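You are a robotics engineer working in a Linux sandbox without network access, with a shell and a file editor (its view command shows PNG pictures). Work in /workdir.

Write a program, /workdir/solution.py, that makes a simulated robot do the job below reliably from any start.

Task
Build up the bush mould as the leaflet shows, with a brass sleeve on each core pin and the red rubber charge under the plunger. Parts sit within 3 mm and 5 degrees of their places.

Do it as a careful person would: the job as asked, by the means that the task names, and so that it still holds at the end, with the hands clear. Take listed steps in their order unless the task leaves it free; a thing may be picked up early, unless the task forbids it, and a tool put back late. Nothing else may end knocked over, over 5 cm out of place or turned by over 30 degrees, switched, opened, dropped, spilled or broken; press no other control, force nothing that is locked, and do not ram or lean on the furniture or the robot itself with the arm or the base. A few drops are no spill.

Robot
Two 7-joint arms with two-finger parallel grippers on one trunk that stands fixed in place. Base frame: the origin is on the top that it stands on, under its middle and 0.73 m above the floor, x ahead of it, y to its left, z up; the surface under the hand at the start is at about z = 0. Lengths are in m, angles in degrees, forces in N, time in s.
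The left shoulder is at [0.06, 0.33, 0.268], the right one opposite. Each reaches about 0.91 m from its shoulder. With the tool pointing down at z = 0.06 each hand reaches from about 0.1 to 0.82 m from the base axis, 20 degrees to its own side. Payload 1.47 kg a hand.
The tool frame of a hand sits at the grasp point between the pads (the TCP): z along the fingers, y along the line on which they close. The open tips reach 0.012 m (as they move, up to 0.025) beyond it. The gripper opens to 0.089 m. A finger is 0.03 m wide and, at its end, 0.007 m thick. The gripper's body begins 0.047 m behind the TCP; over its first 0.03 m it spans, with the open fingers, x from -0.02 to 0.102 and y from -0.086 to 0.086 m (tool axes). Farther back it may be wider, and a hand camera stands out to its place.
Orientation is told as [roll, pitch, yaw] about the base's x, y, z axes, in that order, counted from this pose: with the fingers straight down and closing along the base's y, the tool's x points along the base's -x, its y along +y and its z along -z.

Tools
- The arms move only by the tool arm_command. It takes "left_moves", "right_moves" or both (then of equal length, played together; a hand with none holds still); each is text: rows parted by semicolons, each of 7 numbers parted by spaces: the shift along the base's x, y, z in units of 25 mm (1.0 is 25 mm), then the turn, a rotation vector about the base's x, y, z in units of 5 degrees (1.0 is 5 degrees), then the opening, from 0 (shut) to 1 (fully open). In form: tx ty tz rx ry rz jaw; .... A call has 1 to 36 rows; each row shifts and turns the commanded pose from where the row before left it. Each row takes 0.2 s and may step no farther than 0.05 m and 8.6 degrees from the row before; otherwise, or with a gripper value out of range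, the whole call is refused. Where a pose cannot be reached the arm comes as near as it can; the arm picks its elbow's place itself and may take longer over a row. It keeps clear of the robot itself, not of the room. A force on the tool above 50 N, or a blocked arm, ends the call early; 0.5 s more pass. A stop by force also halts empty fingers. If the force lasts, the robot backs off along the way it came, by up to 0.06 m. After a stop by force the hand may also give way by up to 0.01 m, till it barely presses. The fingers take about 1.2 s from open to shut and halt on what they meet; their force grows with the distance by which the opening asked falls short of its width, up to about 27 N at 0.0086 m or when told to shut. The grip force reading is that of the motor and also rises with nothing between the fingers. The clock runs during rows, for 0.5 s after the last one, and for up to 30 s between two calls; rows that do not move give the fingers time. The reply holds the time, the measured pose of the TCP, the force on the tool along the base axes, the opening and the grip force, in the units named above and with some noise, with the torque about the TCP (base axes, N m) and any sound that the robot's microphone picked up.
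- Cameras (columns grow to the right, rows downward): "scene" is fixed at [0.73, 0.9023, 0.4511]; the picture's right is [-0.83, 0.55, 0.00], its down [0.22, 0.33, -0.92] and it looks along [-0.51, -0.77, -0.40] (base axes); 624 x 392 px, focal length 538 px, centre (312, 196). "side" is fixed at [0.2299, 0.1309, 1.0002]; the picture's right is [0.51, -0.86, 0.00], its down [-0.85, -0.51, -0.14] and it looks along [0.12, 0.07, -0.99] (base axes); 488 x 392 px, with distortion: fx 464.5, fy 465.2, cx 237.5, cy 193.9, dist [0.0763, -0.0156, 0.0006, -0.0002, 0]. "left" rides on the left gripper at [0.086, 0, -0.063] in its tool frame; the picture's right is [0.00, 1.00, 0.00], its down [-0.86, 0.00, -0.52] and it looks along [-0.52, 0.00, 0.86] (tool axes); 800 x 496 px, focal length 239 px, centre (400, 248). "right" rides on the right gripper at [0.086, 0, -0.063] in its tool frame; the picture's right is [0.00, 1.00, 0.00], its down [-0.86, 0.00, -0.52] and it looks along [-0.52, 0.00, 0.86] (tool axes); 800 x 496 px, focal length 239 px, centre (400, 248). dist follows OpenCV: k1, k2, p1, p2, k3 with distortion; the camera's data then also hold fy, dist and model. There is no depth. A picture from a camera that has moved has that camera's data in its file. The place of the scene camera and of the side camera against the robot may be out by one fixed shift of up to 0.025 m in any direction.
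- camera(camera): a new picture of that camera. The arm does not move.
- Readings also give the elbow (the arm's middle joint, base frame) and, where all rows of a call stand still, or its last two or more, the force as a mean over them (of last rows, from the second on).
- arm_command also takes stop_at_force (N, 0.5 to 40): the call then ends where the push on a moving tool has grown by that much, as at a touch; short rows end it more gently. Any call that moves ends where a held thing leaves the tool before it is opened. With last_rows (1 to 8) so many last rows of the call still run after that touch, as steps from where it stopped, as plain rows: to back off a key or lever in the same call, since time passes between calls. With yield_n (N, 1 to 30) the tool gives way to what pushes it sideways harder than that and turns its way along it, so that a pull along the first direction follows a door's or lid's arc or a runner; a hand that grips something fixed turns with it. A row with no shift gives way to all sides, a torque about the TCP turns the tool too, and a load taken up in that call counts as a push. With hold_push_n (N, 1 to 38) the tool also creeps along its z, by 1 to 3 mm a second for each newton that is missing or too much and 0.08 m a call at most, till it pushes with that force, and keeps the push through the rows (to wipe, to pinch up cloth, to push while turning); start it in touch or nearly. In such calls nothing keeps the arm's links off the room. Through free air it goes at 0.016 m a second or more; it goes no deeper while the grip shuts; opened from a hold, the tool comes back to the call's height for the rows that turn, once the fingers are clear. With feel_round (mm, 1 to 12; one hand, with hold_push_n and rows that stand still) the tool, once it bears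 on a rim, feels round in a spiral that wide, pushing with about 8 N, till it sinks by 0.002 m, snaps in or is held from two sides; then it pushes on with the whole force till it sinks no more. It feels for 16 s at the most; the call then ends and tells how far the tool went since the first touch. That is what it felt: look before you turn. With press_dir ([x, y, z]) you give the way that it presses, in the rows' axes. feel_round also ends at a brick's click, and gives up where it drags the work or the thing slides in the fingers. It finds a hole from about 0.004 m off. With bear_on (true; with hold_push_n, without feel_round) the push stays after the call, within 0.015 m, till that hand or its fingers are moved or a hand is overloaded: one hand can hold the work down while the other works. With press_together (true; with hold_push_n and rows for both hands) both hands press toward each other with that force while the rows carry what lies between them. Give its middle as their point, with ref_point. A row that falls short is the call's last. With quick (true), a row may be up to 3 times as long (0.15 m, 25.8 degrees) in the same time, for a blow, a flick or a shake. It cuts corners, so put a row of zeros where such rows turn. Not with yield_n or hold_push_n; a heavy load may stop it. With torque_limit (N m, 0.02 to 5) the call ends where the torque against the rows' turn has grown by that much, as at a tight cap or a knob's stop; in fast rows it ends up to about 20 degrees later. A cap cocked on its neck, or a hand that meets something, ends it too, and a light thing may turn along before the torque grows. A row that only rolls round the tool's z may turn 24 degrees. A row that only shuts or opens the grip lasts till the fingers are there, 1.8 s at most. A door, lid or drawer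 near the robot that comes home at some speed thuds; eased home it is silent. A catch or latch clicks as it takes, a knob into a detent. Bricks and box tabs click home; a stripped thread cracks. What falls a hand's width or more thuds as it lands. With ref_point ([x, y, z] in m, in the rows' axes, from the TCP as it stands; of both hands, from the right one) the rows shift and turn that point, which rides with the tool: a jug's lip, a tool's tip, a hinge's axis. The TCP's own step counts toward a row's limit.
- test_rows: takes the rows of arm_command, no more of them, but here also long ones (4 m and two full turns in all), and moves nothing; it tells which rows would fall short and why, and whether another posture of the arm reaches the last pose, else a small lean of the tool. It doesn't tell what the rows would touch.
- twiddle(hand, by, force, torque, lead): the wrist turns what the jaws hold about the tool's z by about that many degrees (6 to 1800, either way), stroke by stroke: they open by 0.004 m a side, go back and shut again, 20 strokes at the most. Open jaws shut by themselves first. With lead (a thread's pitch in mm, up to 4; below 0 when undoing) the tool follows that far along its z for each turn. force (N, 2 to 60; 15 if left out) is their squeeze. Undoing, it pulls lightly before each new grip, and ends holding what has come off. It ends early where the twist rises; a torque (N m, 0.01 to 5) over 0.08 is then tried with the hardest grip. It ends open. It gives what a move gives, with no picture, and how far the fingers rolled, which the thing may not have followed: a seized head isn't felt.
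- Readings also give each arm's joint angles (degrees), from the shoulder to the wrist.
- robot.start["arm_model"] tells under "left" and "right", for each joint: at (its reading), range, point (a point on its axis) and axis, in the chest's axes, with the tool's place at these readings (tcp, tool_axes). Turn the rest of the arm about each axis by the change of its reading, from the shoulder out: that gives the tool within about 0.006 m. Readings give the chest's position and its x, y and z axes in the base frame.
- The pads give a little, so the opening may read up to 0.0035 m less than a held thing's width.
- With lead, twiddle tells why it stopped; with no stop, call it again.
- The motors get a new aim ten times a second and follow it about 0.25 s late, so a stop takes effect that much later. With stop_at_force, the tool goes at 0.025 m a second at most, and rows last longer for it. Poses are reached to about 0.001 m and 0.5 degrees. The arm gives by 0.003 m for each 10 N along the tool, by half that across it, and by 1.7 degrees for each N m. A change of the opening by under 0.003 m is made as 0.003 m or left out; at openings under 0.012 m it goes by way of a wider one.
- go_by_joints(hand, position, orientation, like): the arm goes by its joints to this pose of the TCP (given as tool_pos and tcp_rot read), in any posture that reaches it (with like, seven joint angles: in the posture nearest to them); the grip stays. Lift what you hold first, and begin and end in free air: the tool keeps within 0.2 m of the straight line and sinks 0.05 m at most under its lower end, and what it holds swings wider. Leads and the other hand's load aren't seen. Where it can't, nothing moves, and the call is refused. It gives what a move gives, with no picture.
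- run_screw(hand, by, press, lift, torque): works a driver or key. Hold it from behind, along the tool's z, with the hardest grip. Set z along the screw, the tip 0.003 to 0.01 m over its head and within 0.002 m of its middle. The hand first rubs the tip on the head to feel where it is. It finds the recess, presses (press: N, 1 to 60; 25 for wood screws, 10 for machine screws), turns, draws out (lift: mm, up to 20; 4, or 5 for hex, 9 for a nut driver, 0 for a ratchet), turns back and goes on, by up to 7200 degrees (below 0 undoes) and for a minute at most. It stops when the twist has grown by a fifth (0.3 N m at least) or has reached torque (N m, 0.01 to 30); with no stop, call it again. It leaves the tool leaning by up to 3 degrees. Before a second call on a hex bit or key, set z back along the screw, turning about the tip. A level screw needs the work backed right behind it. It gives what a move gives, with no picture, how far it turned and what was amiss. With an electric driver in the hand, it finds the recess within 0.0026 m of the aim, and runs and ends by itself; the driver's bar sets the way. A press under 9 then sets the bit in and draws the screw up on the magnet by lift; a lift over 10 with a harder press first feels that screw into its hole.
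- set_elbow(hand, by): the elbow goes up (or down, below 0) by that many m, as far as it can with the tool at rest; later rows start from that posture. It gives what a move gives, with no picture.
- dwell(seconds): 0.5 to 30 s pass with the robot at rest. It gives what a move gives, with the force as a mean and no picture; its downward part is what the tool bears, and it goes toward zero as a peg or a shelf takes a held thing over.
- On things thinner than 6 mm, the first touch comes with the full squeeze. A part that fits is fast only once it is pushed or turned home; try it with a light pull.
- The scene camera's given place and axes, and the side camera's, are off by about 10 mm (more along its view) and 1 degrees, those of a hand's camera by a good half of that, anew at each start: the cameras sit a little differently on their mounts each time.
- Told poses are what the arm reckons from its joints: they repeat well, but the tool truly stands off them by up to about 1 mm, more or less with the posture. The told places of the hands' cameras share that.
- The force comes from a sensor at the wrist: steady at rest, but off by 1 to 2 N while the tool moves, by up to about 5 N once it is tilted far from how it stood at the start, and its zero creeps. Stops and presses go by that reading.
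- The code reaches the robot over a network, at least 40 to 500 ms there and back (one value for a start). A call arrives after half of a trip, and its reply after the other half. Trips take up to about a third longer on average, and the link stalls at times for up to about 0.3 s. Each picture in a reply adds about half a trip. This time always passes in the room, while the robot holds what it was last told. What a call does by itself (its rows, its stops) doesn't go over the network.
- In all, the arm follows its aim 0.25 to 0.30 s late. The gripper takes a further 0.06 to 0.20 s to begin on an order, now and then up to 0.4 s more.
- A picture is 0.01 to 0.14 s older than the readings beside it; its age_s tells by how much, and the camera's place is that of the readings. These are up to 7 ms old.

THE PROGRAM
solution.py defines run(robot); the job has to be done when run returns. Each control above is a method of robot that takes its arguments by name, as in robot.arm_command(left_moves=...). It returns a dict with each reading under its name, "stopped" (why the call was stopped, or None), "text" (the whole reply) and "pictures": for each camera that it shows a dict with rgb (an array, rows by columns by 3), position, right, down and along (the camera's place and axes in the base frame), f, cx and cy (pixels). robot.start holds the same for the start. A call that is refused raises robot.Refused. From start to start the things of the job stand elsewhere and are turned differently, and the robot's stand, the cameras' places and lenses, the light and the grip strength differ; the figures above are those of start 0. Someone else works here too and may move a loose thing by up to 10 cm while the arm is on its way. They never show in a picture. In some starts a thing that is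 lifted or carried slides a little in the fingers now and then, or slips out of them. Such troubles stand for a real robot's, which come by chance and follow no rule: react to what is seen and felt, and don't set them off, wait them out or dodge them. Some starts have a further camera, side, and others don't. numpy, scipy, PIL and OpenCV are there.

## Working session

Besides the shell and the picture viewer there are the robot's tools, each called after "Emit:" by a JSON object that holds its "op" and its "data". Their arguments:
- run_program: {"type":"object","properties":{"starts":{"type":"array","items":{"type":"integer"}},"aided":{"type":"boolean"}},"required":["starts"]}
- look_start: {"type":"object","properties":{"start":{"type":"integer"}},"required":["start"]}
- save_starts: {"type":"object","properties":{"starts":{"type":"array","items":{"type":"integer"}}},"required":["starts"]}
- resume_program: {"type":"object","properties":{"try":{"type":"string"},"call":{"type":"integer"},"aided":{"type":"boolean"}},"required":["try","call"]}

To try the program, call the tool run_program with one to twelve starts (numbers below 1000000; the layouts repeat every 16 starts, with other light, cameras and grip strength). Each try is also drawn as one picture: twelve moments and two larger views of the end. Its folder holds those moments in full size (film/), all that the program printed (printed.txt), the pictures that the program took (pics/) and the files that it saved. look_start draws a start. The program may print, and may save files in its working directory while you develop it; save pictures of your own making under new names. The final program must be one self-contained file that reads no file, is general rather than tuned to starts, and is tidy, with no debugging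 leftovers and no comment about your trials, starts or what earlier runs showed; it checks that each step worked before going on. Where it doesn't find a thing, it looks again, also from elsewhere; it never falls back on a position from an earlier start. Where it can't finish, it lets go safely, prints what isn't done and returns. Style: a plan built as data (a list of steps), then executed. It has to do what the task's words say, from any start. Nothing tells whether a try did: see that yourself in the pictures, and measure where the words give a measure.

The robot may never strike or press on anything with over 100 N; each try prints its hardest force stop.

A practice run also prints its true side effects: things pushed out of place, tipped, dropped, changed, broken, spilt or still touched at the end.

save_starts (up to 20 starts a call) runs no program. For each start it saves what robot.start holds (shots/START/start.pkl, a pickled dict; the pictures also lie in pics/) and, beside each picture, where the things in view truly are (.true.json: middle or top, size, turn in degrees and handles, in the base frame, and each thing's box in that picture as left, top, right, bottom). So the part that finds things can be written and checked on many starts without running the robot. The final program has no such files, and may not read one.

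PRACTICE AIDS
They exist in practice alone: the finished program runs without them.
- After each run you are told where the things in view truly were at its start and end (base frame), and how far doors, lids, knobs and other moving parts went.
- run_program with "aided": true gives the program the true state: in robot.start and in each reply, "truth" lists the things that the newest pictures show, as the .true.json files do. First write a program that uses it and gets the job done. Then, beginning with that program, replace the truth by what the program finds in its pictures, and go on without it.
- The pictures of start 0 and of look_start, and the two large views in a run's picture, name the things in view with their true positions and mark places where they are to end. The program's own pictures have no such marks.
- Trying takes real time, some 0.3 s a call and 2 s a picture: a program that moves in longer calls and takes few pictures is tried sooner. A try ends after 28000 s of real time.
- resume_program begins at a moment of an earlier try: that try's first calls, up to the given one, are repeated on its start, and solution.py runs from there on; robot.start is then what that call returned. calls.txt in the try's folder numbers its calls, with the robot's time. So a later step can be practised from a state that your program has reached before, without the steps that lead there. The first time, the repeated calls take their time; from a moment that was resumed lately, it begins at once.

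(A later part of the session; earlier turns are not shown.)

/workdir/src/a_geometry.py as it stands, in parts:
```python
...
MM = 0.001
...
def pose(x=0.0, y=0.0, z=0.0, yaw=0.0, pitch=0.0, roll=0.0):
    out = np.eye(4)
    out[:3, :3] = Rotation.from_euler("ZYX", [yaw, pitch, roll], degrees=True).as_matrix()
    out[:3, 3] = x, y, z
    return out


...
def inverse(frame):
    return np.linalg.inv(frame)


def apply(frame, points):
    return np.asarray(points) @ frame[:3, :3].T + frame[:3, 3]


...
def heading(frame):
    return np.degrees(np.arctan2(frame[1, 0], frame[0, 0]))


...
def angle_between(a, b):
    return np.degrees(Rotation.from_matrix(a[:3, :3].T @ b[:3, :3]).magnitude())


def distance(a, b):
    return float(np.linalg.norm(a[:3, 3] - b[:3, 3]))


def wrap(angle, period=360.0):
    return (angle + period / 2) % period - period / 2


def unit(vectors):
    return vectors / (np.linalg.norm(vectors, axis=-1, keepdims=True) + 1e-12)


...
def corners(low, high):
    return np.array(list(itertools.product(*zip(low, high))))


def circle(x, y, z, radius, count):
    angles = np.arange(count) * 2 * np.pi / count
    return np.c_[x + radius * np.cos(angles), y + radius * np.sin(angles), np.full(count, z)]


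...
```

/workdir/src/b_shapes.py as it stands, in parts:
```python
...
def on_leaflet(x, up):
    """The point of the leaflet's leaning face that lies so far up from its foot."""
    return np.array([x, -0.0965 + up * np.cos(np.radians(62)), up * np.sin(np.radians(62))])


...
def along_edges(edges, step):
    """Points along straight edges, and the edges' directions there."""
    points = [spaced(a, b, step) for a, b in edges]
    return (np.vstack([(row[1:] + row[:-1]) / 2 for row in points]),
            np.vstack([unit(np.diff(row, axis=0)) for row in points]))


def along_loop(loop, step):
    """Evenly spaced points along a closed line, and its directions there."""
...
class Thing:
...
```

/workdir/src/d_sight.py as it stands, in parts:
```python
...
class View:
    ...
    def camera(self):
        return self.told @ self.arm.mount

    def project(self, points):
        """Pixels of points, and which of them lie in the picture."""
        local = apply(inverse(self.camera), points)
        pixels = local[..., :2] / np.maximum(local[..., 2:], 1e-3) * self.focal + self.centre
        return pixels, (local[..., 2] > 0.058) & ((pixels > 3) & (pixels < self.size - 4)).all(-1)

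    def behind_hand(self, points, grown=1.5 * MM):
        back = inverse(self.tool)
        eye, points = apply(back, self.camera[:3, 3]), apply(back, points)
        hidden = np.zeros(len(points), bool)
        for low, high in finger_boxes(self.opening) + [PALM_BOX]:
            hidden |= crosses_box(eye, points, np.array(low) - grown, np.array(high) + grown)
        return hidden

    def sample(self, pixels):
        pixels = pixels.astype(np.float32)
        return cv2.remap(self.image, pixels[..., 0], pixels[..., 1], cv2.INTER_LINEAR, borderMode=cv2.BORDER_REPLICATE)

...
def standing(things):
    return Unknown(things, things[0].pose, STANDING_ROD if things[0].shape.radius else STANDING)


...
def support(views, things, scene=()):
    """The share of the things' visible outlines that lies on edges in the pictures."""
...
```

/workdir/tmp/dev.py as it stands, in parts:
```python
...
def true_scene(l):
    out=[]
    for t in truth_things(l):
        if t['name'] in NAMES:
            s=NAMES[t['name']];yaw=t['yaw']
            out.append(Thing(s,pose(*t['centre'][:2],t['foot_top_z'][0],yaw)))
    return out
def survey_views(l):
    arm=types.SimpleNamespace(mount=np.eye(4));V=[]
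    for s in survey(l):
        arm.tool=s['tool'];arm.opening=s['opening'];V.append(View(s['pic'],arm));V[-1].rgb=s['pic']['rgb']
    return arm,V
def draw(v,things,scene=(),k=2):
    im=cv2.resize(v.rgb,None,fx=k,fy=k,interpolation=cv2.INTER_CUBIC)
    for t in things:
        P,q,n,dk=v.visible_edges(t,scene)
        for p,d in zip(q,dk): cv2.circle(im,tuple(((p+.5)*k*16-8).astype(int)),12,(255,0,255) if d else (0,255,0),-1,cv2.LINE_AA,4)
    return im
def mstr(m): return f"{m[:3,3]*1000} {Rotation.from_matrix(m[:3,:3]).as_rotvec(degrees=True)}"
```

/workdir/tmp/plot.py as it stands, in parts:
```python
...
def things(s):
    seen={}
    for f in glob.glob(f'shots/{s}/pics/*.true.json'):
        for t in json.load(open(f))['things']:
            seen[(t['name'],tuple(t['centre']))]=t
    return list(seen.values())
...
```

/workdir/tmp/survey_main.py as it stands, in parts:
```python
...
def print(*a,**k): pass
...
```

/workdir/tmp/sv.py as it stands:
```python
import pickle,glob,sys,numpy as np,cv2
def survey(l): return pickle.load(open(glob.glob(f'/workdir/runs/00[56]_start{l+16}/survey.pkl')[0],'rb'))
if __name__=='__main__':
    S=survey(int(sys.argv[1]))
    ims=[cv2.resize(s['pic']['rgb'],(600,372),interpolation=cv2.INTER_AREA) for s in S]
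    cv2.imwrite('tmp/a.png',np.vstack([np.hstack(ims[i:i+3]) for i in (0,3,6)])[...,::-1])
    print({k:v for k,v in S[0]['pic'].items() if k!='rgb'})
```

```bash
cd /workdir; cat > tmp/t2.py <<'E'
from dev import *
M={}
for l in range(16):
    arm,V=survey_views(l);sc=true_scene(l);tr=[t.pose.copy() for t in sc]
    g=lambda s:[t for t in sc if t.shape is s]
    t0=time.time()
    fit(V,[standing(g(BASE)),standing(g(POT))],sc,10,arm)
    m1=arm.mount.copy()
    fit(V,[standing(g(s)) for s in (BASE,POT,PLATE,CHARGE,PLUNGER)]+[standing(g(BLOCK)+g(CORE_PIN)+g(GUIDE_PIN))]+[standing([t]) for t in g(SLEEVE)],sc,4,arm)
    fit(V,[standing(g(LEAFLET))],sc,4)
    M[l]=arm.mount
    print(l,mstr(m1),mstr(arm.mount),'%.1fs'%(time.time()-t0))
    print('    ',' '.join('%s %.1f/%.1f/%.2f'%(t.shape.name[-5:],distance(t.pose,p)*1000,angle_between(t.pose,p),support(V,[t],sc)) for t,p in zip(sc,tr) if 'pin' not in t.shape.name[-3:]))
    if l==5: cv2.imwrite('tmp/a.png',np.vstack([draw(V[i],sc,sc)[:700] for i in (3,6)])[...,::-1])
pickle.dump(M,open('tmp/mounts.pkl','wb'))
E
python tmp/t2.py
```

```text
0 [ 4.957 -0.644 -9.059] [-0.37   0.465  0.106] [ 4.971 -0.394 -9.038] [-0.336  0.468  0.104] 1.7s
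     base 0.4/0.6/0.87 leeve 0.8/0.0/0.79 leeve 1.3/0.0/0.80 leeve 1.1/0.0/0.78 plate 0.9/0.1/0.84 r pot 0.7/0.1/0.89 harge 0.8/0.5/0.83 unger 1.0/0.1/0.71 aflet 1.6/0.5/0.51 block 0.6/0.2/0.82
1 [-4.374  0.57  13.955] [-0.273  0.181 -0.253] [-4.204  0.441 14.164] [-0.276  0.156 -0.261] 1.7s
     base 1.4/0.1/0.77 leeve 2.2/0.0/0.68 leeve 1.7/0.0/0.66 leeve 2.4/0.0/0.63 plate 1.1/0.3/0.74 r pot 1.3/0.1/0.83 harge 0.8/0.6/0.62 unger 1.0/0.1/0.64 aflet 0.9/0.3/0.37 block 1.0/0.5/0.63
2 [ -2.825 -14.333  13.084] [ 0.203  0.522 -0.492] [ -2.66  -14.741  13.12 ] [ 0.149  0.505 -0.505] 1.7s
     base 0.9/0.1/0.91 leeve 0.9/0.0/0.78 leeve 0.9/0.0/0.78 leeve 1.5/0.0/0.77 plate 1.2/0.4/0.87 r pot 1.4/0.2/0.88 harge 0.7/0.4/0.74 unger 0.9/0.4/0.76 aflet 3.2/0.2/0.51 block 1.1/0.4/0.80
3 [ -2.57   -0.703 -17.496] [-0.152  0.228  0.372] [ -2.597  -0.809 -17.605] [-0.175  0.229  0.389] 1.7s
     base 1.1/0.5/0.92 leeve 0.9/0.0/0.83 leeve 0.9/0.0/0.81 leeve 1.3/0.0/0.84 plate 1.2/0.6/0.87 r pot 1.3/0.1/0.92 harge 1.2/0.3/0.85 unger 1.5/0.5/0.75 block 1.1/0.3/0.83 aflet 3.2/0.1/0.70
4 [-1.134  2.467 -4.054] [ 0.097 -0.154 -0.87 ] [-1.346  2.548 -4.079] [ 0.108 -0.133 -0.863] 1.7s
     base 1.3/0.3/0.86 leeve 0.6/0.0/0.76 leeve 0.7/0.0/0.71 leeve 0.7/0.0/0.76 plate 0.8/0.3/0.82 r pot 0.8/0.1/0.89 harge 1.2/0.4/0.83 unger 0.8/0.0/0.71 block 0.8/0.1/0.75 aflet 1.6/0.4/0.49
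5 [-3.703 -2.663  3.857] [-0.102  0.673  0.044] [-3.699 -2.126  4.094] [-0.057  0.685  0.031] 1.5s
     base 1.5/0.5/0.90 leeve 1.1/0.0/0.78 leeve 0.2/0.0/0.82 leeve 1.2/0.0/0.75 plate 1.2/0.3/0.82 r pot 1.3/0.6/0.90 harge 0.7/0.4/0.80 unger 0.6/0.2/0.73 block 0.4/0.2/0.78 aflet 2.9/0.1/0.57
6 [3.334 2.84  7.453] [-0.002 -0.755 -0.504] [3.564 2.851 7.629] [-0.005 -0.775 -0.546] 1.6s
     base 1.1/0.2/0.84 leeve 1.2/0.0/0.67 leeve 1.9/0.0/0.67 leeve 1.7/0.0/0.75 plate 0.9/0.0/0.83 r pot 0.6/0.3/0.88 harge 1.0/1.3/0.75 unger 0.6/0.3/0.71 block 0.9/0.0/0.73 aflet 4.4/0.1/0.52
7 [1.158 4.887 4.399] [-0.183  0.113 -0.143] [1.035 4.901 4.812] [-0.174  0.136 -0.165] 1.6s
     base 0.6/0.2/0.81 leeve 2.0/0.0/0.57 leeve 0.6/0.0/0.69 leeve 1.2/0.0/0.69 plate 1.3/0.3/0.80 r pot 1.3/0.1/0.83 harge 0.4/0.5/0.76 unger 1.6/0.4/0.66 block 1.4/0.3/0.71 aflet 1.7/0.5/0.47
8 [-1.275  0.497 -0.791] [-0.458 -0.171  0.069] [-0.974  0.447 -0.641] [-0.462 -0.197  0.033] 1.8s
     base 0.2/0.2/0.86 leeve 0.9/0.0/0.70 leeve 0.4/0.0/0.75 leeve 0.4/0.0/0.72 plate 0.3/0.2/0.81 r pot 0.2/0.3/0.88 harge 0.1/0.1/0.79 unger 0.2/0.2/0.61 aflet 2.8/0.3/0.50 block 0.5/0.2/0.74
9 [ 3.537  4.963 -3.691] [-0.494  0.032 -0.055] [ 3.614  5.046 -3.645] [-0.492  0.031 -0.05 ] 1.8s
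     base 0.9/0.2/0.89 leeve 1.7/0.0/0.83 leeve 1.5/0.0/0.85 leeve 1.6/0.0/0.81 plate 0.7/0.1/0.84 r pot 1.1/0.3/0.90 harge 1.7/0.3/0.83 unger 1.3/0.4/0.75 aflet 1.8/0.2/0.57 block 0.9/0.4/0.84
10 [ 0.125 -1.916 10.567] [ 0.194 -0.193 -0.107] [ 0.014 -2.384 10.622] [ 0.13  -0.175 -0.101] 1.8s
     base 1.5/0.4/0.91 leeve 1.7/0.0/0.84 leeve 0.9/0.0/0.84 leeve 0.6/0.0/0.83 plate 1.5/0.1/0.86 r pot 0.3/0.2/0.90 harge 0.9/0.6/0.85 unger 1.2/0.4/0.76 aflet 1.7/0.5/0.54 block 1.1/0.0/0.81
11 [1.664 1.424 4.151] [-0.584  0.039  0.224] [1.882 1.072 4.138] [-0.631  0.016  0.216] 1.9s
     base 0.5/0.2/0.88 leeve 0.8/0.0/0.82 leeve 0.9/0.0/0.79 leeve 0.6/0.0/0.79 plate 1.2/0.2/0.86 r pot 0.8/0.2/0.90 harge 0.7/0.4/0.83 unger 0.4/0.5/0.69 aflet 3.3/0.5/0.55 block 0.5/0.1/0.78
12 [-2.883 -0.749 -0.676] [ 0.252 -0.03  -0.236] [-2.739 -0.694 -0.558] [ 0.253 -0.043 -0.255] 1.7s
     base 1.7/0.3/0.84 leeve 1.1/0.0/0.76 leeve 0.2/0.0/0.72 leeve 0.6/0.0/0.74 plate 1.1/0.3/0.81 r pot 0.8/0.1/0.86 harge 1.4/0.0/0.72 unger 1.4/0.0/0.67 block 1.0/0.1/0.77 aflet 1.4/0.6/0.47
13 [ 6.842  4.456 16.353] [-0.65   0.125  0.047] [ 6.803  4.648 16.496] [-0.632  0.135  0.026] 1.5s
     base 1.0/0.3/0.90 leeve 0.5/0.0/0.78 leeve 0.5/0.0/0.74 leeve 0.8/0.0/0.80 plate 0.5/0.5/0.88 r pot 0.9/0.3/0.89 harge 1.1/0.1/0.79 unger 1.0/0.4/0.73 block 0.5/0.1/0.77 aflet 2.2/0.5/0.61
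14 [ 2.246 -3.769  3.134] [ 0.227 -0.325  0.254] [ 2.712 -4.151  3.019] [ 0.172 -0.389  0.227] 1.8s
     base 0.6/0.5/0.84 leeve 0.5/0.0/0.79 leeve 0.7/0.0/0.82 leeve 1.3/0.0/0.80 plate 0.6/0.4/0.83 r pot 0.7/0.1/0.88 harge 0.9/0.3/0.78 unger 0.4/0.2/0.73 aflet 1.8/0.4/0.49 block 0.8/0.3/0.77
15 [7.059 6.031 4.842] [ 0.228 -0.28   0.121] [7.181 6.355 5.079] [ 0.272 -0.285  0.103] 1.6s
     base 1.1/0.2/0.85 leeve 1.7/0.0/0.67 leeve 1.2/0.0/0.74 leeve 1.4/0.0/0.72 plate 0.8/0.3/0.83 r pot 1.3/0.2/0.86 harge 0.8/0.4/0.74 unger 0.8/0.2/0.67 block 0.7/0.4/0.76 aflet 3.4/0.4/0.55
```

View /workdir/tmp/a.png

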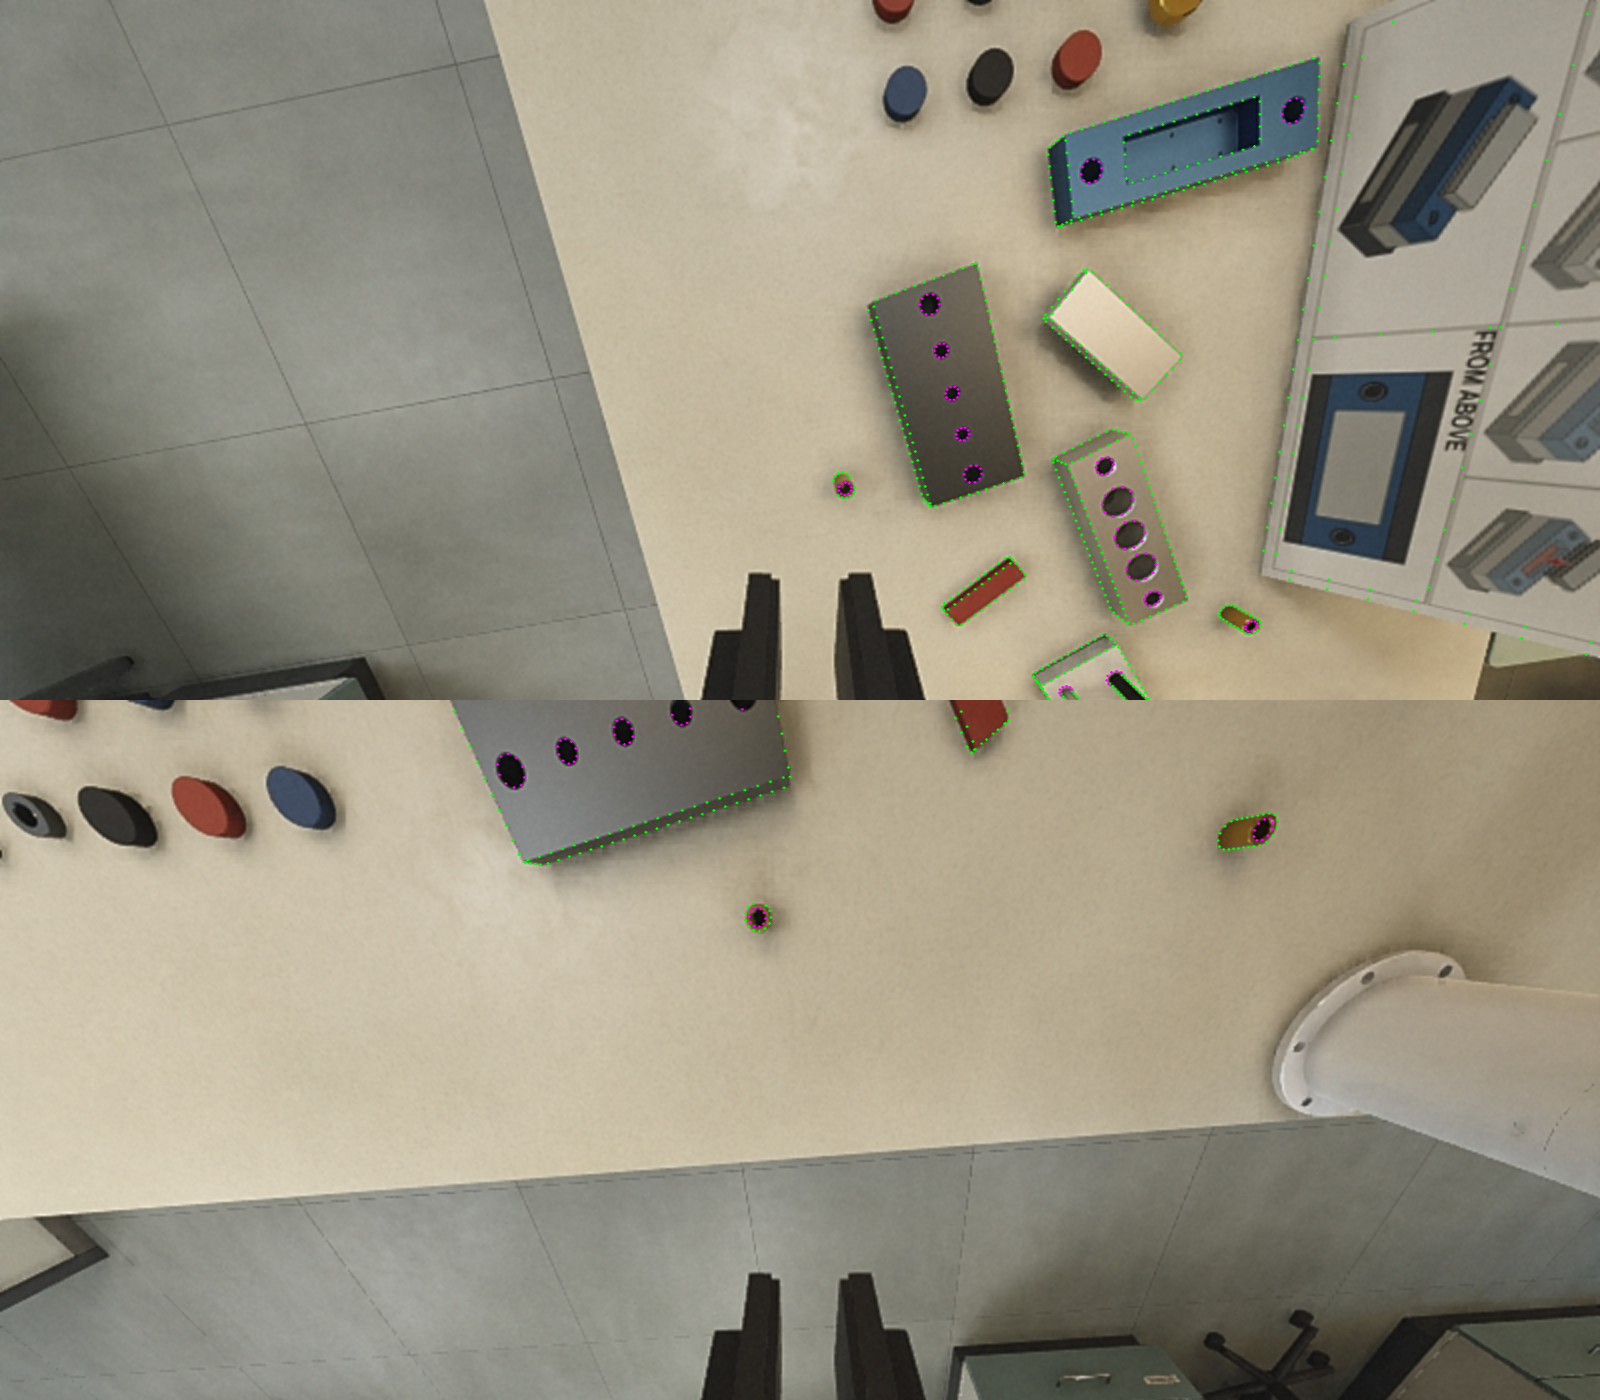

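```bash
cd /workdir; cat > tmp/t3.py <<'E'
from dev import *
M=pickle.load(open('tmp/mounts.pkl','rb'));D={};B=[]
for l in range(16):
    arm,V=survey_views(l);arm.mount=M[l];sc=true_scene(l)
    row=[]
    for v in V:
        gx,gy=np.meshgrid(np.arange(.05,.7,.01),np.arange(-.1,.45,.01));P=np.c_[gx.ravel(),gy.ravel(),0*gx.ravel()]
        q,ok=v.project(P);ok&=~v.behind_hand(P)
        c=v.sample(q[ok][None])[0];lum=c.mean(1);bench=np.median(c[lum>np.median(lum)],0)
        row.append(bench)
        for t in sc:
            s=t.shape
            if s is LEAFLET: P=np.array([on_leaflet(x,u) for x in(-.19,-.01,.01,.19) for u in (.02,.088)])
            elif s.radius: P=circle(0,0,s.height*.5,s.radius*.3,8)
            else: P=np.array([(x*s.length,y*s.width,s.height) for x in(-.4,-.2,0,.2,.4) for y in ((-.4,.4) if s is not CHARGE else (-.2,.2))])
            P=apply(t.pose,P);q,ok=v.project(P);ok&=~v.behind_hand(P)
            if ok.all():
                c=np.log((v.sample(q[None])[0].mean(0)+15)/(bench+15));D.setdefault(s.name,[]).append([c.mean(),c[0]-c[1],c[2]-c[1]])
    row=np.array(row);print(l,row.mean(1).round(),np.log(row[:,2]/row[:,0]).round(2))
for k,d in D.items():
    d=np.array(d);print(k.ljust(14),len(d),*[np.percentile(d[:,i],[1,10,50,90,99]).round(2) for i in range(3)])
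E
python tmp/t3.py
```

```text
0 [177. 175. 180. 166. 165. 188. 173. 167. 159.] [-0.2  -0.21 -0.2  -0.19 -0.16 -0.17 -0.19 -0.21 -0.2 ]
1 [193. 171. 172. 179. 171. 185. 186. 187. 187.] [-0.25 -0.27 -0.26 -0.22 -0.21 -0.22 -0.25 -0.27 -0.23]
2 [195. 180. 175. 171. 178. 199. 177. 165. 161.] [-0.25 -0.28 -0.27 -0.24 -0.23 -0.22 -0.25 -0.28 -0.25]
3 [179. 170. 191. 193. 179. 167. 180. 167. 171.] [-0.25 -0.27 -0.26 -0.28 -0.24 -0.24 -0.25 -0.27 -0.26]
4 [185. 167. 170. 175. 183. 170. 179. 186. 173.] [-0.31 -0.34 -0.32 -0.28 -0.28 -0.29 -0.3  -0.33 -0.31]
5 [178. 169. 169. 180. 183. 175. 174. 176. 160.] [-0.21 -0.23 -0.22 -0.21 -0.2  -0.19 -0.2  -0.22 -0.23]
6 [201. 188. 183. 194. 193. 187. 202. 187. 185.] [-0.29 -0.31 -0.31 -0.32 -0.28 -0.29 -0.29 -0.31 -0.31]
7 [184. 184. 191. 181. 187. 178. 185. 181. 168.] [-0.21 -0.23 -0.22 -0.23 -0.2  -0.2  -0.21 -0.23 -0.22]
8 [192. 199. 181. 197. 209. 199. 201. 193. 199.] [-0.29 -0.32 -0.32 -0.28 -0.27 -0.26 -0.29 -0.32 -0.29]
9 [187. 182. 191. 187. 190. 190. 188. 164. 183.] [-0.13 -0.15 -0.13 -0.11 -0.1  -0.11 -0.11 -0.13 -0.12]
10 [176. 168. 182. 183. 157. 179. 184. 165. 173.] [-0.23 -0.24 -0.25 -0.22 -0.21 -0.21 -0.21 -0.24 -0.22]
11 [195. 204. 182. 174. 189. 198. 193. 184. 182.] [-0.26 -0.29 -0.28 -0.26 -0.24 -0.23 -0.25 -0.29 -0.26]
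12 [159. 165. 168. 162. 159. 176. 166. 150. 161.] [-0.25 -0.27 -0.26 -0.23 -0.21 -0.22 -0.24 -0.27 -0.25]
13 [185. 188. 180. 174. 188. 202. 192. 176. 169.] [-0.26 -0.28 -0.28 -0.3  -0.25 -0.25 -0.26 -0.28 -0.28]
14 [146. 142. 149. 136. 146. 142. 130. 144. 142.] [-0.22 -0.26 -0.23 -0.18 -0.18 -0.2  -0.21 -0.24 -0.21]
15 [171. 161. 172. 159. 180. 162. 165. 164. 164.] [-0.24 -0.25 -0.24 -0.25 -0.22 -0.23 -0.24 -0.25 -0.26]
base           86 [-1.06 -0.97 -0.73 -0.44 -0.32] [-0.1  -0.09 -0.06  0.02  0.05] [-0.06 -0.02  0.1   0.14  0.15]
core pin       326 [-0.63 -0.56 -0.46 -0.39 -0.34] [-0.02 -0.01  0.    0.02  0.03] [-0.07 -0.04 -0.02  0.01  0.02]
guide pin      218 [-1.62 -1.57 -1.5  -1.41 -1.33] [-0.04 -0.03 -0.01  0.01  0.02] [-0.01  0.02  0.06  0.1   0.12]
brass sleeve   324 [-1.71 -1.26 -0.77 -0.64 -0.32] [0.06 0.15 0.2  0.24 0.25] [-0.68 -0.64 -0.52 -0.29 -0.09]
cavity plate   85 [-0.31 -0.15  0.08  0.18  0.24] [-0.06 -0.05 -0.04  0.02  0.04] [-0.04 -0.    0.1   0.12  0.13]
transfer pot   71 [-0.85 -0.68 -0.39 -0.2  -0.15] [-0.41 -0.39 -0.37 -0.3  -0.27] [0.22 0.25 0.34 0.36 0.38]
rubber charge  100 [-0.91 -0.87 -0.82 -0.77 -0.74] [0.63 0.65 0.67 0.68 0.69] [-0.14 -0.12 -0.09 -0.07 -0.05]
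plunger        86 [-0.23 -0.15  0.06  0.22  0.29] [-0.07 -0.05 -0.04  0.01  0.03] [-0.03  0.01  0.1   0.13  0.16]
pin block      88 [-0.37 -0.28 -0.19 -0.12 -0.07] [-0.01 -0.    0.    0.01  0.02] [-0.03 -0.01  0.02  0.04  0.04]
leaflet        38 [-0.04 -0.03  0.    0.02  0.04] [-0.04 -0.03 -0.02 -0.02 -0.01] [0.03 0.04 0.06 0.08 0.09]
```

```bash
cd /workdir; cat > src/e_search.py <<'E'
# ---------------------------------------------------------------------------------------------------
# Searching: where on the bench do the pictures look like a thing?
# ---------------------------------------------------------------------------------------------------

WORK_AREA = ((0.0, -0.30), (1.0, 0.80))


def ramp(values, low, high):
    return np.clip((values - low) / (high - low), 0, 1)


def colour_layers(tones):
    """How much each pixel is of each colour, from log colours relative to the bench's."""
    light, red, blue = tones.mean(-1), tones[..., 0] - tones[..., 1], tones[..., 2] - tones[..., 1]
    grey = ramp(np.abs(red), 0.25, 0.13) * ramp(np.abs(blue - 0.04), 0.25, 0.14)
    return {"black": ramp(light, -0.6, -1.2), "dark": ramp(light, -0.2, -0.55) * grey,
            "steel": ramp(light, -0.6, -0.3) * grey, "blue": ramp(blue - red, 0.3, 0.5),
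            "red": ramp(red, 0.32, 0.5), "brass": ramp(blue, -0.18, -0.4) * ramp(red, 0.5, 0.35)}


def bench_colour(view):
    """The colour of the bare bench in a picture: the brighter half of what it shows of the work area."""
    grid = np.mgrid[0.05:0.9:0.01, -0.1:0.5:0.01, 0:1].reshape(3, -1).T
    pixels, seen = view.project(grid)
    seen &= ~view.behind_hand(grid)
    colours = view.sample(pixels[seen][None])[0] if seen.sum() > 20 else view.image.reshape(-1, 3)
    return np.median(colours[colours.sum(1) >= np.median(colours.sum(1))], axis=0)


def hand_mask(view):
    """0 where the hand covers a picture, else 1."""
    columns, rows = np.meshgrid(*(np.arange(2, size, 4) for size in view.size))
    rays = np.c_[(np.c_[columns.ravel(), rows.ravel()] - view.centre) / view.focal, np.ones(rows.size)]
    free = ~view.behind_hand(apply(view.camera, rays), 4 * MM).reshape(rows.shape)
    return cv2.resize(free.astype(np.float32), tuple(view.size))


def marks(layer, weight, points, directions=None):
    """Template marks (layer, point, direction, weight) that share a weight."""
    directions = [None] * len(points) if directions is None else directions
    return [(layer, point, direction, weight / len(points)) for point, direction in zip(points, directions)]


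def level_loop(length, width, z):
    return corners((-length / 2, -width / 2, z), (length / 2, width / 2, z))[[0, 4, 6, 2]]


def template(shape):
    """The marks by which a thing that stands on the bench is known."""
    top = shape.height
    if shape is LEAFLET:
        rules = [(on_leaflet(-0.2, up), on_leaflet(0.2, up)) for up in LEAFLET_RULES[1:5]]
        picture = np.array([on_leaflet(x, 0.047) for x in (0.035, 0.05, 0.15, 0.165)])
        return marks("edge", 2.0, *along_edges(rules, 0.02)) + marks("blue", 0.5, picture)
    if shape.radius:
        out = []
        for z in top * np.array([0.35, 0.6, 0.85]):
            out += marks(shape.colour if shape.bore else "black", 0.3, circle(0, 0, z, shape.radius / 2, 4))
            out += marks(shape.colour if shape.bore else "black", -0.3, circle(0, 0, z, shape.radius + 0.007, 8))
        return out + (marks("black", 0.3, np.array([(0, 0, top)])) if shape.bore else [])
    out = marks("edge", 1.0, *along_loop(level_loop(shape.length, shape.width, top), 0.008))
    face = along_loop(level_loop(shape.length - 0.014, shape.width - 0.014, top), 0.016)[0]
    if shape.colour:
        out += marks(shape.colour, 0.7, face) + marks("busy", -0.3, face)
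    if shape.colour not in ("", "steel"):
        out += marks(shape.colour, -0.5, along_loop(level_loop(shape.length + 0.02, shape.width + 0.02, top), 0.02)[0])
    if shape.colour and shape.holes:
        out += marks("black", 0.5, np.array([(x, y, top) for x, y, _ in shape.holes]))
    return out


def joint_template(things):
    """The marks of a thing with what is set into it, in the frame of the first."""
    out = []
    for thing in things:
        local = inverse(things[0].pose) @ thing.pose
        if thing.shape is not CORE_PIN:
            out += [(layer, apply(local, point), None if direction is None else local[:3, :3] @ direction, weight)
                    for layer, point, direction, weight in template(thing.shape)]
    return out


class Chart:
    """Pictures laid onto level planes over a part of the bench, and averaged there."""

    MARGIN = 0.1

    def __init__(self, views, area, cell):
        self.views = [(view, bench_colour(view), hand_mask(view)) for view in views]
        self.cell, self.origin = cell, np.array(area[0]) - self.MARGIN
        self.xs, self.ys = (np.arange(low - self.MARGIN, high + self.MARGIN, cell) for low, high in zip(*area))
        self.levels = {}

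    def level(self, z):
        """The layers of the plane at a height: colours, edges by their doubled angle, and busyness."""
        z = round(z / self.cell) * self.cell
        if z not in self.levels:
            grid = np.stack(np.meshgrid(self.xs, self.ys, [z], indexing="ij"), -1)[:, :, 0]
            sums, total = {}, 0.02 * len(self.views)
            for view, bench, mask in self.views:
                pixels, seen = view.project(grid)
                weight = seen * cv2.remap(mask, *pixels.astype(np.float32).transpose(2, 0, 1), cv2.INTER_LINEAR)
                weight = (weight * unit(grid - view.camera[:3, 3])[..., 2] ** 2).astype(np.float32)
                tones = np.log((view.sample(pixels) + 15) / (bench + 15))
                across, along = (cv2.Sobel(tones, -1, *order) / 8 for order in ((0, 1), (1, 0)))
                scale = 1 / ((across ** 2 + along ** 2).sum(2) + 0.06 ** 2)
                layers = colour_layers(tones) | {
                    "cos": (along ** 2 - across ** 2).sum(2) * scale, "sin": -2 * (across * along).sum(2) * scale,
                    "busy": 1 - 0.06 ** 2 * scale}
                for name, layer in layers.items():
                    sums[name] = sums.get(name, 0) + weight * layer
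                total = total + weight
            self.levels[z] = {name: cv2.GaussianBlur(layer / total, (0, 0), 0.7) for name, layer in sums.items()}
        return self.levels[z]

    def best_poses(self, pattern, period, count, z=0.0):
        """The poses at which a template fits best, the best first."""
        size = max(np.hypot(*mark[1][:2]) for mark in pattern)
        pad = int(size / self.cell) + 2
        padded = {}
        shape = len(self.xs), len(self.ys)
        best, best_yaw = np.full(shape, -1.0), np.zeros(shape)
        for yaw in np.linspace(0, period, int(np.radians(period) * size / (1.8 * self.cell)) + 1, endpoint=False):
            turn, score = pose(yaw=yaw), np.zeros(shape, np.float32)
            for layer, point, direction, weight in pattern:
                terms = [(layer, weight)]
                if layer == "edge":
                    doubled = 2 * (np.arctan2(direction[1], direction[0]) + np.radians(yaw))
                    terms = [("cos", weight * np.cos(doubled)), ("sin", weight * np.sin(doubled))]
                x, y = np.rint(apply(turn, point)[:2] / self.cell).astype(int) + pad
                for name, factor in terms:
                    key = name, round(point[2] / self.cell)
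                    if key not in padded:
                        padded[key] = np.pad(self.level(z + point[2])[name], pad)
                    score += np.float32(factor) * padded[key][x:x + shape[0], y:y + shape[1]]
            best_yaw[score > best] = yaw
            best = np.maximum(best, score)
        edge, apart = int(self.MARGIN / self.cell), int(min(0.012 + size / 8, size) / self.cell)
        inner = best[edge:-edge, edge:-edge]
        poses = []
        for _ in range(count):
            x, y = np.array(np.unravel_index(inner.argmax(), inner.shape)) + edge
            poses.append((pose(self.xs[x], self.ys[y], z, best_yaw[x, y]), float(best[x, y])))
            best[max(x - apart, 0):x + apart + 1, max(y - apart, 0):y + apart + 1] = -1
        return poses


E
cat > tmp/t4.py <<'E'
from dev import *
M=pickle.load(open('tmp/mounts.pkl','rb'))
def err(T,t,period): return np.hypot(*(T[:2,3]-t.pose[:2,3]))*1000, abs(wrap(heading(T)-heading(t.pose),period))
for l in map(int,sys.argv[1:]):
    arm,V=survey_views(l);sc=true_scene(l);g=lambda s:[t for t in sc if t.shape is s]
    t0=time.time();C=Chart(V,WORK_AREA,.005);out=[]
    for s in(BASE,POT):
        out.append(s.name[-5:]+' '+' '.join('%.0f/%.0f:%.2f'%(*err(T,g(s)[0],180),k) for T,k in C.best_poses(template(s),180,2)))
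    C=Chart(V,((.2,-.55),(1.,.3)),.005)
    print(l,*out,'%.1fs'%(time.time()-t0))
    arm.mount=M[l];t0=time.time();C=Chart(V,WORK_AREA,.0025)
    for s in(PLATE,POT,CHARGE,PLUNGER,BLOCK,SLEEVE,LEAFLET):
        per=360 if s in(BLOCK,LEAFLET) else 0 if s is SLEEVE else 180
        pat=joint_template(g(BLOCK)+g(GUIDE_PIN)) if s is BLOCK else template(s)
        if s is LEAFLET: C=Chart(V,((.3,-.5),(1.,.3)),.004)
        o=[]
        for T,k in C.best_poses(pat,per,5 if s is SLEEVE else 3):
            th=Thing(s,T);fit(V,[standing([th])],(),3)
            e=min(err(th.pose,t,per or 1) for t in g(s))
            o.append('%.0f:%.2f/%.2f'%(e[0],k,support(V,[th])))
        print('    ',s.name[-6:],*o,end=' |')
    print(' %.1fs'%(time.time()-t0))
E
(OMP_NUM_THREADS=1 python tmp/t4.py 0 1 2 3 4 5 6 7 > tmp/o1.txt &  OMP_NUM_THREADS=1 python tmp/t4.py 8 9 10 11 12 13 14 15 > tmp/o2.txt; wait); cat tmp/o1.txt tmp/o2.txt | sed 's/     / /g'
```

```text
0 base 4/0:1.00 421/47:0.70 r pot 2/1:0.96 34/1:0.60 1.1s
  plate 1:1.61/0.84 34:1.31/0.47 34:1.24/0.47 | er pot 1:1.78/0.89 132:1.00/0.66 39:1.00/0.47 | charge 1:1.37/0.83 26:0.74/0.49 24:0.74/0.48 | lunger 1:1.14/0.71 19:0.97/0.46 16:0.94/0.48 |  block 1:1.86/0.77 46:1.38/0.24 57:0.86/0.31 | sleeve 1:0.88/0.77 1:0.85/0.79 1:0.83/0.80 380:0.44/0.39 315:0.40/0.41 | eaflet 4:1.05/0.45 302:0.94/0.15 112:0.80/0.31 | 11.9s
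1 base 1/4:1.07 36/1:0.76 r pot 4/2:1.16 31/2:0.82 1.1s
  plate 1:1.66/0.74 35:1.33/0.43 33:1.25/0.44 | er pot 1:1.77/0.82 110:1.03/0.57 39:0.96/0.44 | charge 1:1.34/0.62 20:0.80/0.37 19:0.80/0.37 | lunger 1:1.20/0.64 15:0.99/0.46 23:0.92/0.43 |  block 2:1.57/0.61 45:1.19/0.19 54:0.78/0.24 | sleeve 2:0.84/0.64 1:0.80/0.65 2:0.70/0.68 380:0.44/0.39 393:0.34/0.28 | eaflet 6:0.97/0.28 277:0.93/0.14 107:0.83/0.24 | 11.9s
2 base 14/2:0.91 24/3:0.70 r pot 11/1:0.93 15/1:0.76 1.2s
  plate 1:1.67/0.87 33:1.33/0.51 35:1.33/0.51 | er pot 1:1.79/0.88 30:1.20/0.52 180:1.07/0.69 | charge 1:1.29/0.74 15:0.84/0.51 19:0.80/0.50 | lunger 1:1.14/0.76 20:0.94/0.49 16:0.92/0.49 |  block 1:1.79/0.75 47:1.33/0.27 58:0.85/0.30 | sleeve 1:0.94/0.78 1:0.94/0.78 2:0.85/0.78 563:0.45/0.42 501:0.43/0.38 | eaflet 7:1.05/0.43 217:0.87/0.18 104:0.82/0.28 | 11.5s
3 base 2/3:0.87 524/21:0.59 r pot 11/0:1.01 40/0:0.66 1.1s
  plate 1:1.77/0.87 33:1.43/0.46 35:1.42/0.47 | er pot 1:1.73/0.91 24:1.14/0.57 301:1.10/0.69 | charge 1:1.32/0.85 28:0.74/0.51 25:0.71/0.56 | lunger 1:1.21/0.74 17:0.99/0.51 20:0.95/0.52 |  block 1:1.89/0.79 47:1.40/0.27 58:0.87/0.29 | sleeve 1:0.86/0.82 1:0.84/0.84 1:0.82/0.82 591:0.43/0.48 657:0.41/0.44 | eaflet 8:0.98/0.57 167:0.84/0.25 268:0.76/0.14 | 12.0s
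4 base 5/3:1.14 35/3:0.79 r pot 6/2:1.13 38/2:0.73 1.1s
  plate 1:1.56/0.82 33:1.29/0.47 35:1.26/0.46 | er pot 1:1.79/0.89 40:0.98/0.49 154:0.97/0.64 | charge 1:1.33/0.83 17:0.81/0.55 22:0.80/0.49 | lunger 1:1.13/0.71 21:0.93/0.46 18:0.93/0.46 |  block 1:1.91/0.71 46:1.38/0.23 57:0.89/0.27 | sleeve 1:0.97/0.71 1:0.83/0.76 1:0.82/0.75 344:0.44/0.40 276:0.43/0.39 | eaflet 6:0.98/0.44 260:0.86/0.13 244:0.76/0.15 | 11.9s
5 base 5/0:1.25 35/0:0.79 r pot 2/0:1.37 24/0:0.93 1.1s
  plate 1:1.55/0.82 35:1.28/0.45 33:1.25/0.43 | er pot 1:1.75/0.90 30:1.24/0.54 24:1.02/0.57 | charge 1:1.33/0.79 20:0.80/0.52 23:0.72/0.49 | lunger 1:1.29/0.73 25:1.00/0.46 30:0.96/0.38 |  block 0:1.74/0.74 46:1.36/0.27 55:0.85/0.29 | sleeve 1:0.88/0.77 0:0.86/0.83 1:0.82/0.77 390:0.50/0.44 446:0.43/0.42 | eaflet 7:0.92/0.47 121:0.76/0.37 182:0.73/0.22 | 11.9s
6 base 3/1:1.01 27/1:0.66 r pot 8/2:1.03 18/3:0.91 1.1s
  plate 1:1.70/0.83 29:1.41/0.45 34:1.37/0.54 | er pot 0:1.71/0.88 27:1.12/0.54 106:1.06/0.64 | charge 1:1.32/0.75 19:0.84/0.46 20:0.79/0.48 | lunger 1:1.22/0.71 17:1.00/0.48 22:0.95/0.46 |  block 1:1.74/0.70 47:1.30/0.23 58:0.80/0.25 | sleeve 1:0.90/0.66 2:0.85/0.74 2:0.84/0.68 328:0.41/0.42 397:0.33/0.47 | eaflet 9:0.93/0.44 155:0.86/0.23 119:0.77/0.36 | 11.2s
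7 base 6/0:1.07 32/0:0.80 r pot 4/6:0.85 31/4:0.70 1.1s
  plate 1:1.71/0.80 33:1.41/0.49 35:1.41/0.49 | er pot 1:1.61/0.82 27:1.10/0.46 102:0.99/0.56 | charge 0:1.29/0.76 22:0.79/0.44 20:0.76/0.49 | lunger 2:1.30/0.66 20:0.99/0.44 23:0.96/0.44 |  block 1:1.76/0.69 46:1.30/0.24 55:0.83/0.25 | sleeve 2:0.89/0.57 1:0.83/0.68 1:0.78/0.69 290:0.42/0.43 358:0.34/0.48 | eaflet 4:0.85/0.41 252:0.79/0.21 123:0.69/0.29 | 11.5s
8 base 3/2:1.28 34/2:0.93 r pot 3/1:1.25 29/4:0.85 1.1s
  plate 0:1.66/0.81 34:1.35/0.45 34:1.31/0.48 | er pot 0:1.79/0.88 22:1.10/0.53 140:1.03/0.63 | charge 0:1.34/0.80 23:0.75/0.47 27:0.73/0.46 | lunger 0:1.13/0.61 14:0.93/0.42 132:0.90/0.28 |  block 1:1.76/0.69 46:1.27/0.20 56:0.81/0.22 | sleeve 0:0.90/0.72 1:0.87/0.71 0:0.84/0.76 415:0.46/0.37 354:0.45/0.36 | eaflet 10:0.99/0.38 122:0.78/0.29 247:0.74/0.17 | 11.9s
9 base 8/1:0.86 558/20:0.70 r pot 3/3:0.91 30/3:0.64 1.1s
  plate 1:1.67/0.84 33:1.38/0.47 35:1.33/0.48 | er pot 1:1.77/0.90 307:1.03/0.64 39:0.99/0.50 | charge 2:1.31/0.83 23:0.78/0.48 24:0.76/0.48 | lunger 1:1.17/0.75 20:0.94/0.46 23:0.92/0.46 |  block 1:1.90/0.79 46:1.43/0.28 58:0.90/0.33 | sleeve 2:0.84/0.81 2:0.83/0.86 2:0.81/0.84 347:0.44/0.40 412:0.43/0.40 | eaflet 5:1.10/0.52 110:0.86/0.35 221:0.81/0.17 | 11.5s
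10 base 5/1:1.41 34/1:0.85 r pot 0/2:1.42 27/2:0.92 1.1s
  plate 2:1.60/0.86 33:1.30/0.45 35:1.25/0.48 | er pot 0:1.82/0.90 29:1.20/0.51 29:1.04/0.52 | charge 1:1.36/0.85 20:0.83/0.54 23:0.81/0.52 | lunger 1:1.16/0.76 21:0.94/0.49 197:0.88/0.29 |  block 1:1.68/0.76 47:1.28/0.24 57:0.83/0.33 | sleeve 2:0.89/0.84 1:0.88/0.84 1:0.87/0.83 345:0.43/0.38 346:0.34/0.44 | eaflet 3:1.03/0.53 232:0.89/0.18 111:0.81/0.32 | 11.8s
11 base 5/1:1.07 30/1:0.70 r pot 5/1:1.15 25/1:0.84 1.1s
  plate 1:1.64/0.86 34:1.35/0.50 34:1.34/0.50 | er pot 1:1.78/0.90 140:1.08/0.67 29:1.06/0.50 | charge 1:1.30/0.83 17:0.84/0.52 24:0.80/0.44 | lunger 0:1.14/0.70 13:0.93/0.51 14:0.93/0.55 |  block 0:1.87/0.74 46:1.32/0.22 57:0.86/0.27 | sleeve 1:0.93/0.79 1:0.89/0.81 1:0.87/0.79 411:0.44/0.36 347:0.43/0.39 | eaflet 6:1.02/0.49 222:0.94/0.15 255:0.79/0.14 | 11.9s
12 base 4/1:1.32 33/1:0.84 r pot 3/1:1.39 32/1:0.91 1.1s
  plate 1:1.64/0.81 35:1.34/0.48 33:1.32/0.45 | er pot 1:1.75/0.86 29:1.09/0.47 134:1.02/0.62 | charge 1:1.32/0.71 23:0.78/0.47 22:0.72/0.44 | lunger 1:1.17/0.68 23:0.93/0.40 22:0.92/0.43 |  block 1:1.82/0.71 46:1.38/0.22 56:0.84/0.31 | sleeve 0:0.92/0.72 1:0.92/0.73 1:0.89/0.76 428:0.42/0.39 438:0.34/0.29 | eaflet 6:0.99/0.41 316:0.79/0.17 116:0.76/0.28 | 12.0s
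13 base 16/2:0.83 21/2:0.61 r pot 13/1:0.84 29/4:0.55 1.1s
  plate 1:1.79/0.88 30:1.45/0.43 28:1.41/0.41 | er pot 1:1.67/0.89 29:1.20/0.53 313:1.14/0.68 | charge 1:1.30/0.79 16:0.82/0.51 26:0.74/0.43 | lunger 1:1.25/0.73 19:0.96/0.44 15:0.95/0.48 |  block 1:1.79/0.73 47:1.36/0.26 71:0.88/0.14 | sleeve 1:0.85/0.74 1:0.84/0.81 1:0.82/0.79 414:0.41/0.44 478:0.35/0.55 | eaflet 2:0.96/0.37 319:0.89/0.22 239:0.89/0.25 | 11.9s
14 base 4/0:1.37 34/0:0.86 r pot 1/0:1.39 28/0:0.88 1.2s
  plate 1:1.68/0.83 34:1.32/0.46 34:1.30/0.44 | er pot 1:1.78/0.88 30:1.06/0.53 236:1.04/0.67 | charge 1:1.30/0.78 22:0.78/0.45 20:0.77/0.50 | lunger 0:1.15/0.73 19:0.95/0.48 20:0.93/0.49 |  block 1:1.85/0.73 45:1.34/0.24 58:0.83/0.31 | sleeve 0:0.91/0.78 1:0.90/0.80 1:0.89/0.82 493:0.44/0.36 439:0.37/0.41 | eaflet 3:1.04/0.49 108:0.83/0.29 148:0.77/0.20 | 11.7s
15 base 6/3:1.04 28/3:0.70 r pot 5/6:0.88 25/4:0.75 1.1s
  plate 1:1.75/0.82 35:1.43/0.47 33:1.38/0.49 | er pot 1:1.67/0.86 28:1.12/0.48 94:1.11/0.60 | charge 1:1.34/0.73 26:0.73/0.43 27:0.70/0.42 | lunger 1:1.30/0.67 21:1.00/0.42 20:0.96/0.47 |  block 1:1.83/0.73 48:1.39/0.25 57:0.86/0.28 | sleeve 1:0.84/0.74 1:0.83/0.74 2:0.80/0.66 321:0.42/0.46 391:0.34/0.53 | eaflet 7:0.95/0.45 190:0.82/0.22 214:0.81/0.20 | 11.6s
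```

```bash
cd /workdir; ls runs/005_start16 runs/005_start16/pics | head -50; du -sh runs; df -h . | tail -1; cat runs/005_start16/calls.txt | cut -c1-150 | head; python - <<'E'
import pickle
d=pickle.load(open('shots/0/start.pkl','rb'))
print(d['arm_model']['left']['range'],d['arm_model']['right']['range'])
print(d.keys())
E
```

```text
runs/005_start16:
calls.txt
film
film.png
pics
printed.txt
solution.py
survey.pkl

runs/005_start16/pics:
000_left.json
000_left.png
000_right.json
000_right.png
000_scene.json
000_scene.png
000_side.json
000_side.png
006_left.json
006_left.png
009_left.json
009_left.png
011_left.json
011_left.png
013_left.json
013_left.png
016_left.json
016_left.png
019_left.json
019_left.png
021_left.json
021_left.png
024_left.json
024_left.png
026_left.json
026_left.png
468M	runs
/dev/vda        252G  1.9G   80G   3% /
1 1.4 s arm_command
2 3.3 s arm_command
3 6.8 s go_by_joints
4 10.7 s go_by_joints
5 10.9 s camera
6 14.4 s arm_command
7 14.6 s camera
8 16.5 s arm_command
9 16.7 s camera
10 19.2 s arm_command
[[-175.0, 175.0], [-116.0, 118.0], [-175.0, 175.0], [-3.0, 181.0], [-175.0, 175.0], [-95.0, 178.0], [-175.0, 175.0]] [[-175.0, 175.0], [-116.0, 118.0], [-175.0, 175.0], [-3.0, 181.0], [-175.0, 175.0], [-95.0, 178.0], [-175.0, 175.0]]
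dict_keys(['stopped', 'text', 'time_s', 'left_tool_pos', 'left_tcp_rot', 'left_ft_force', 'left_ft_torque', 'left_gripper_width', 'left_grasp_force', 'left_joint angles', 'left_elbow', 'right_tool_pos', 'right_tcp_rot', 'right_ft_force', 'right_ft_torque', 'right_gripper_width', 'right_grasp_force', 'right_joint angles', 'right_elbow', 'chest position', 'chest axes', 'pictures', 'arm_model'])
```

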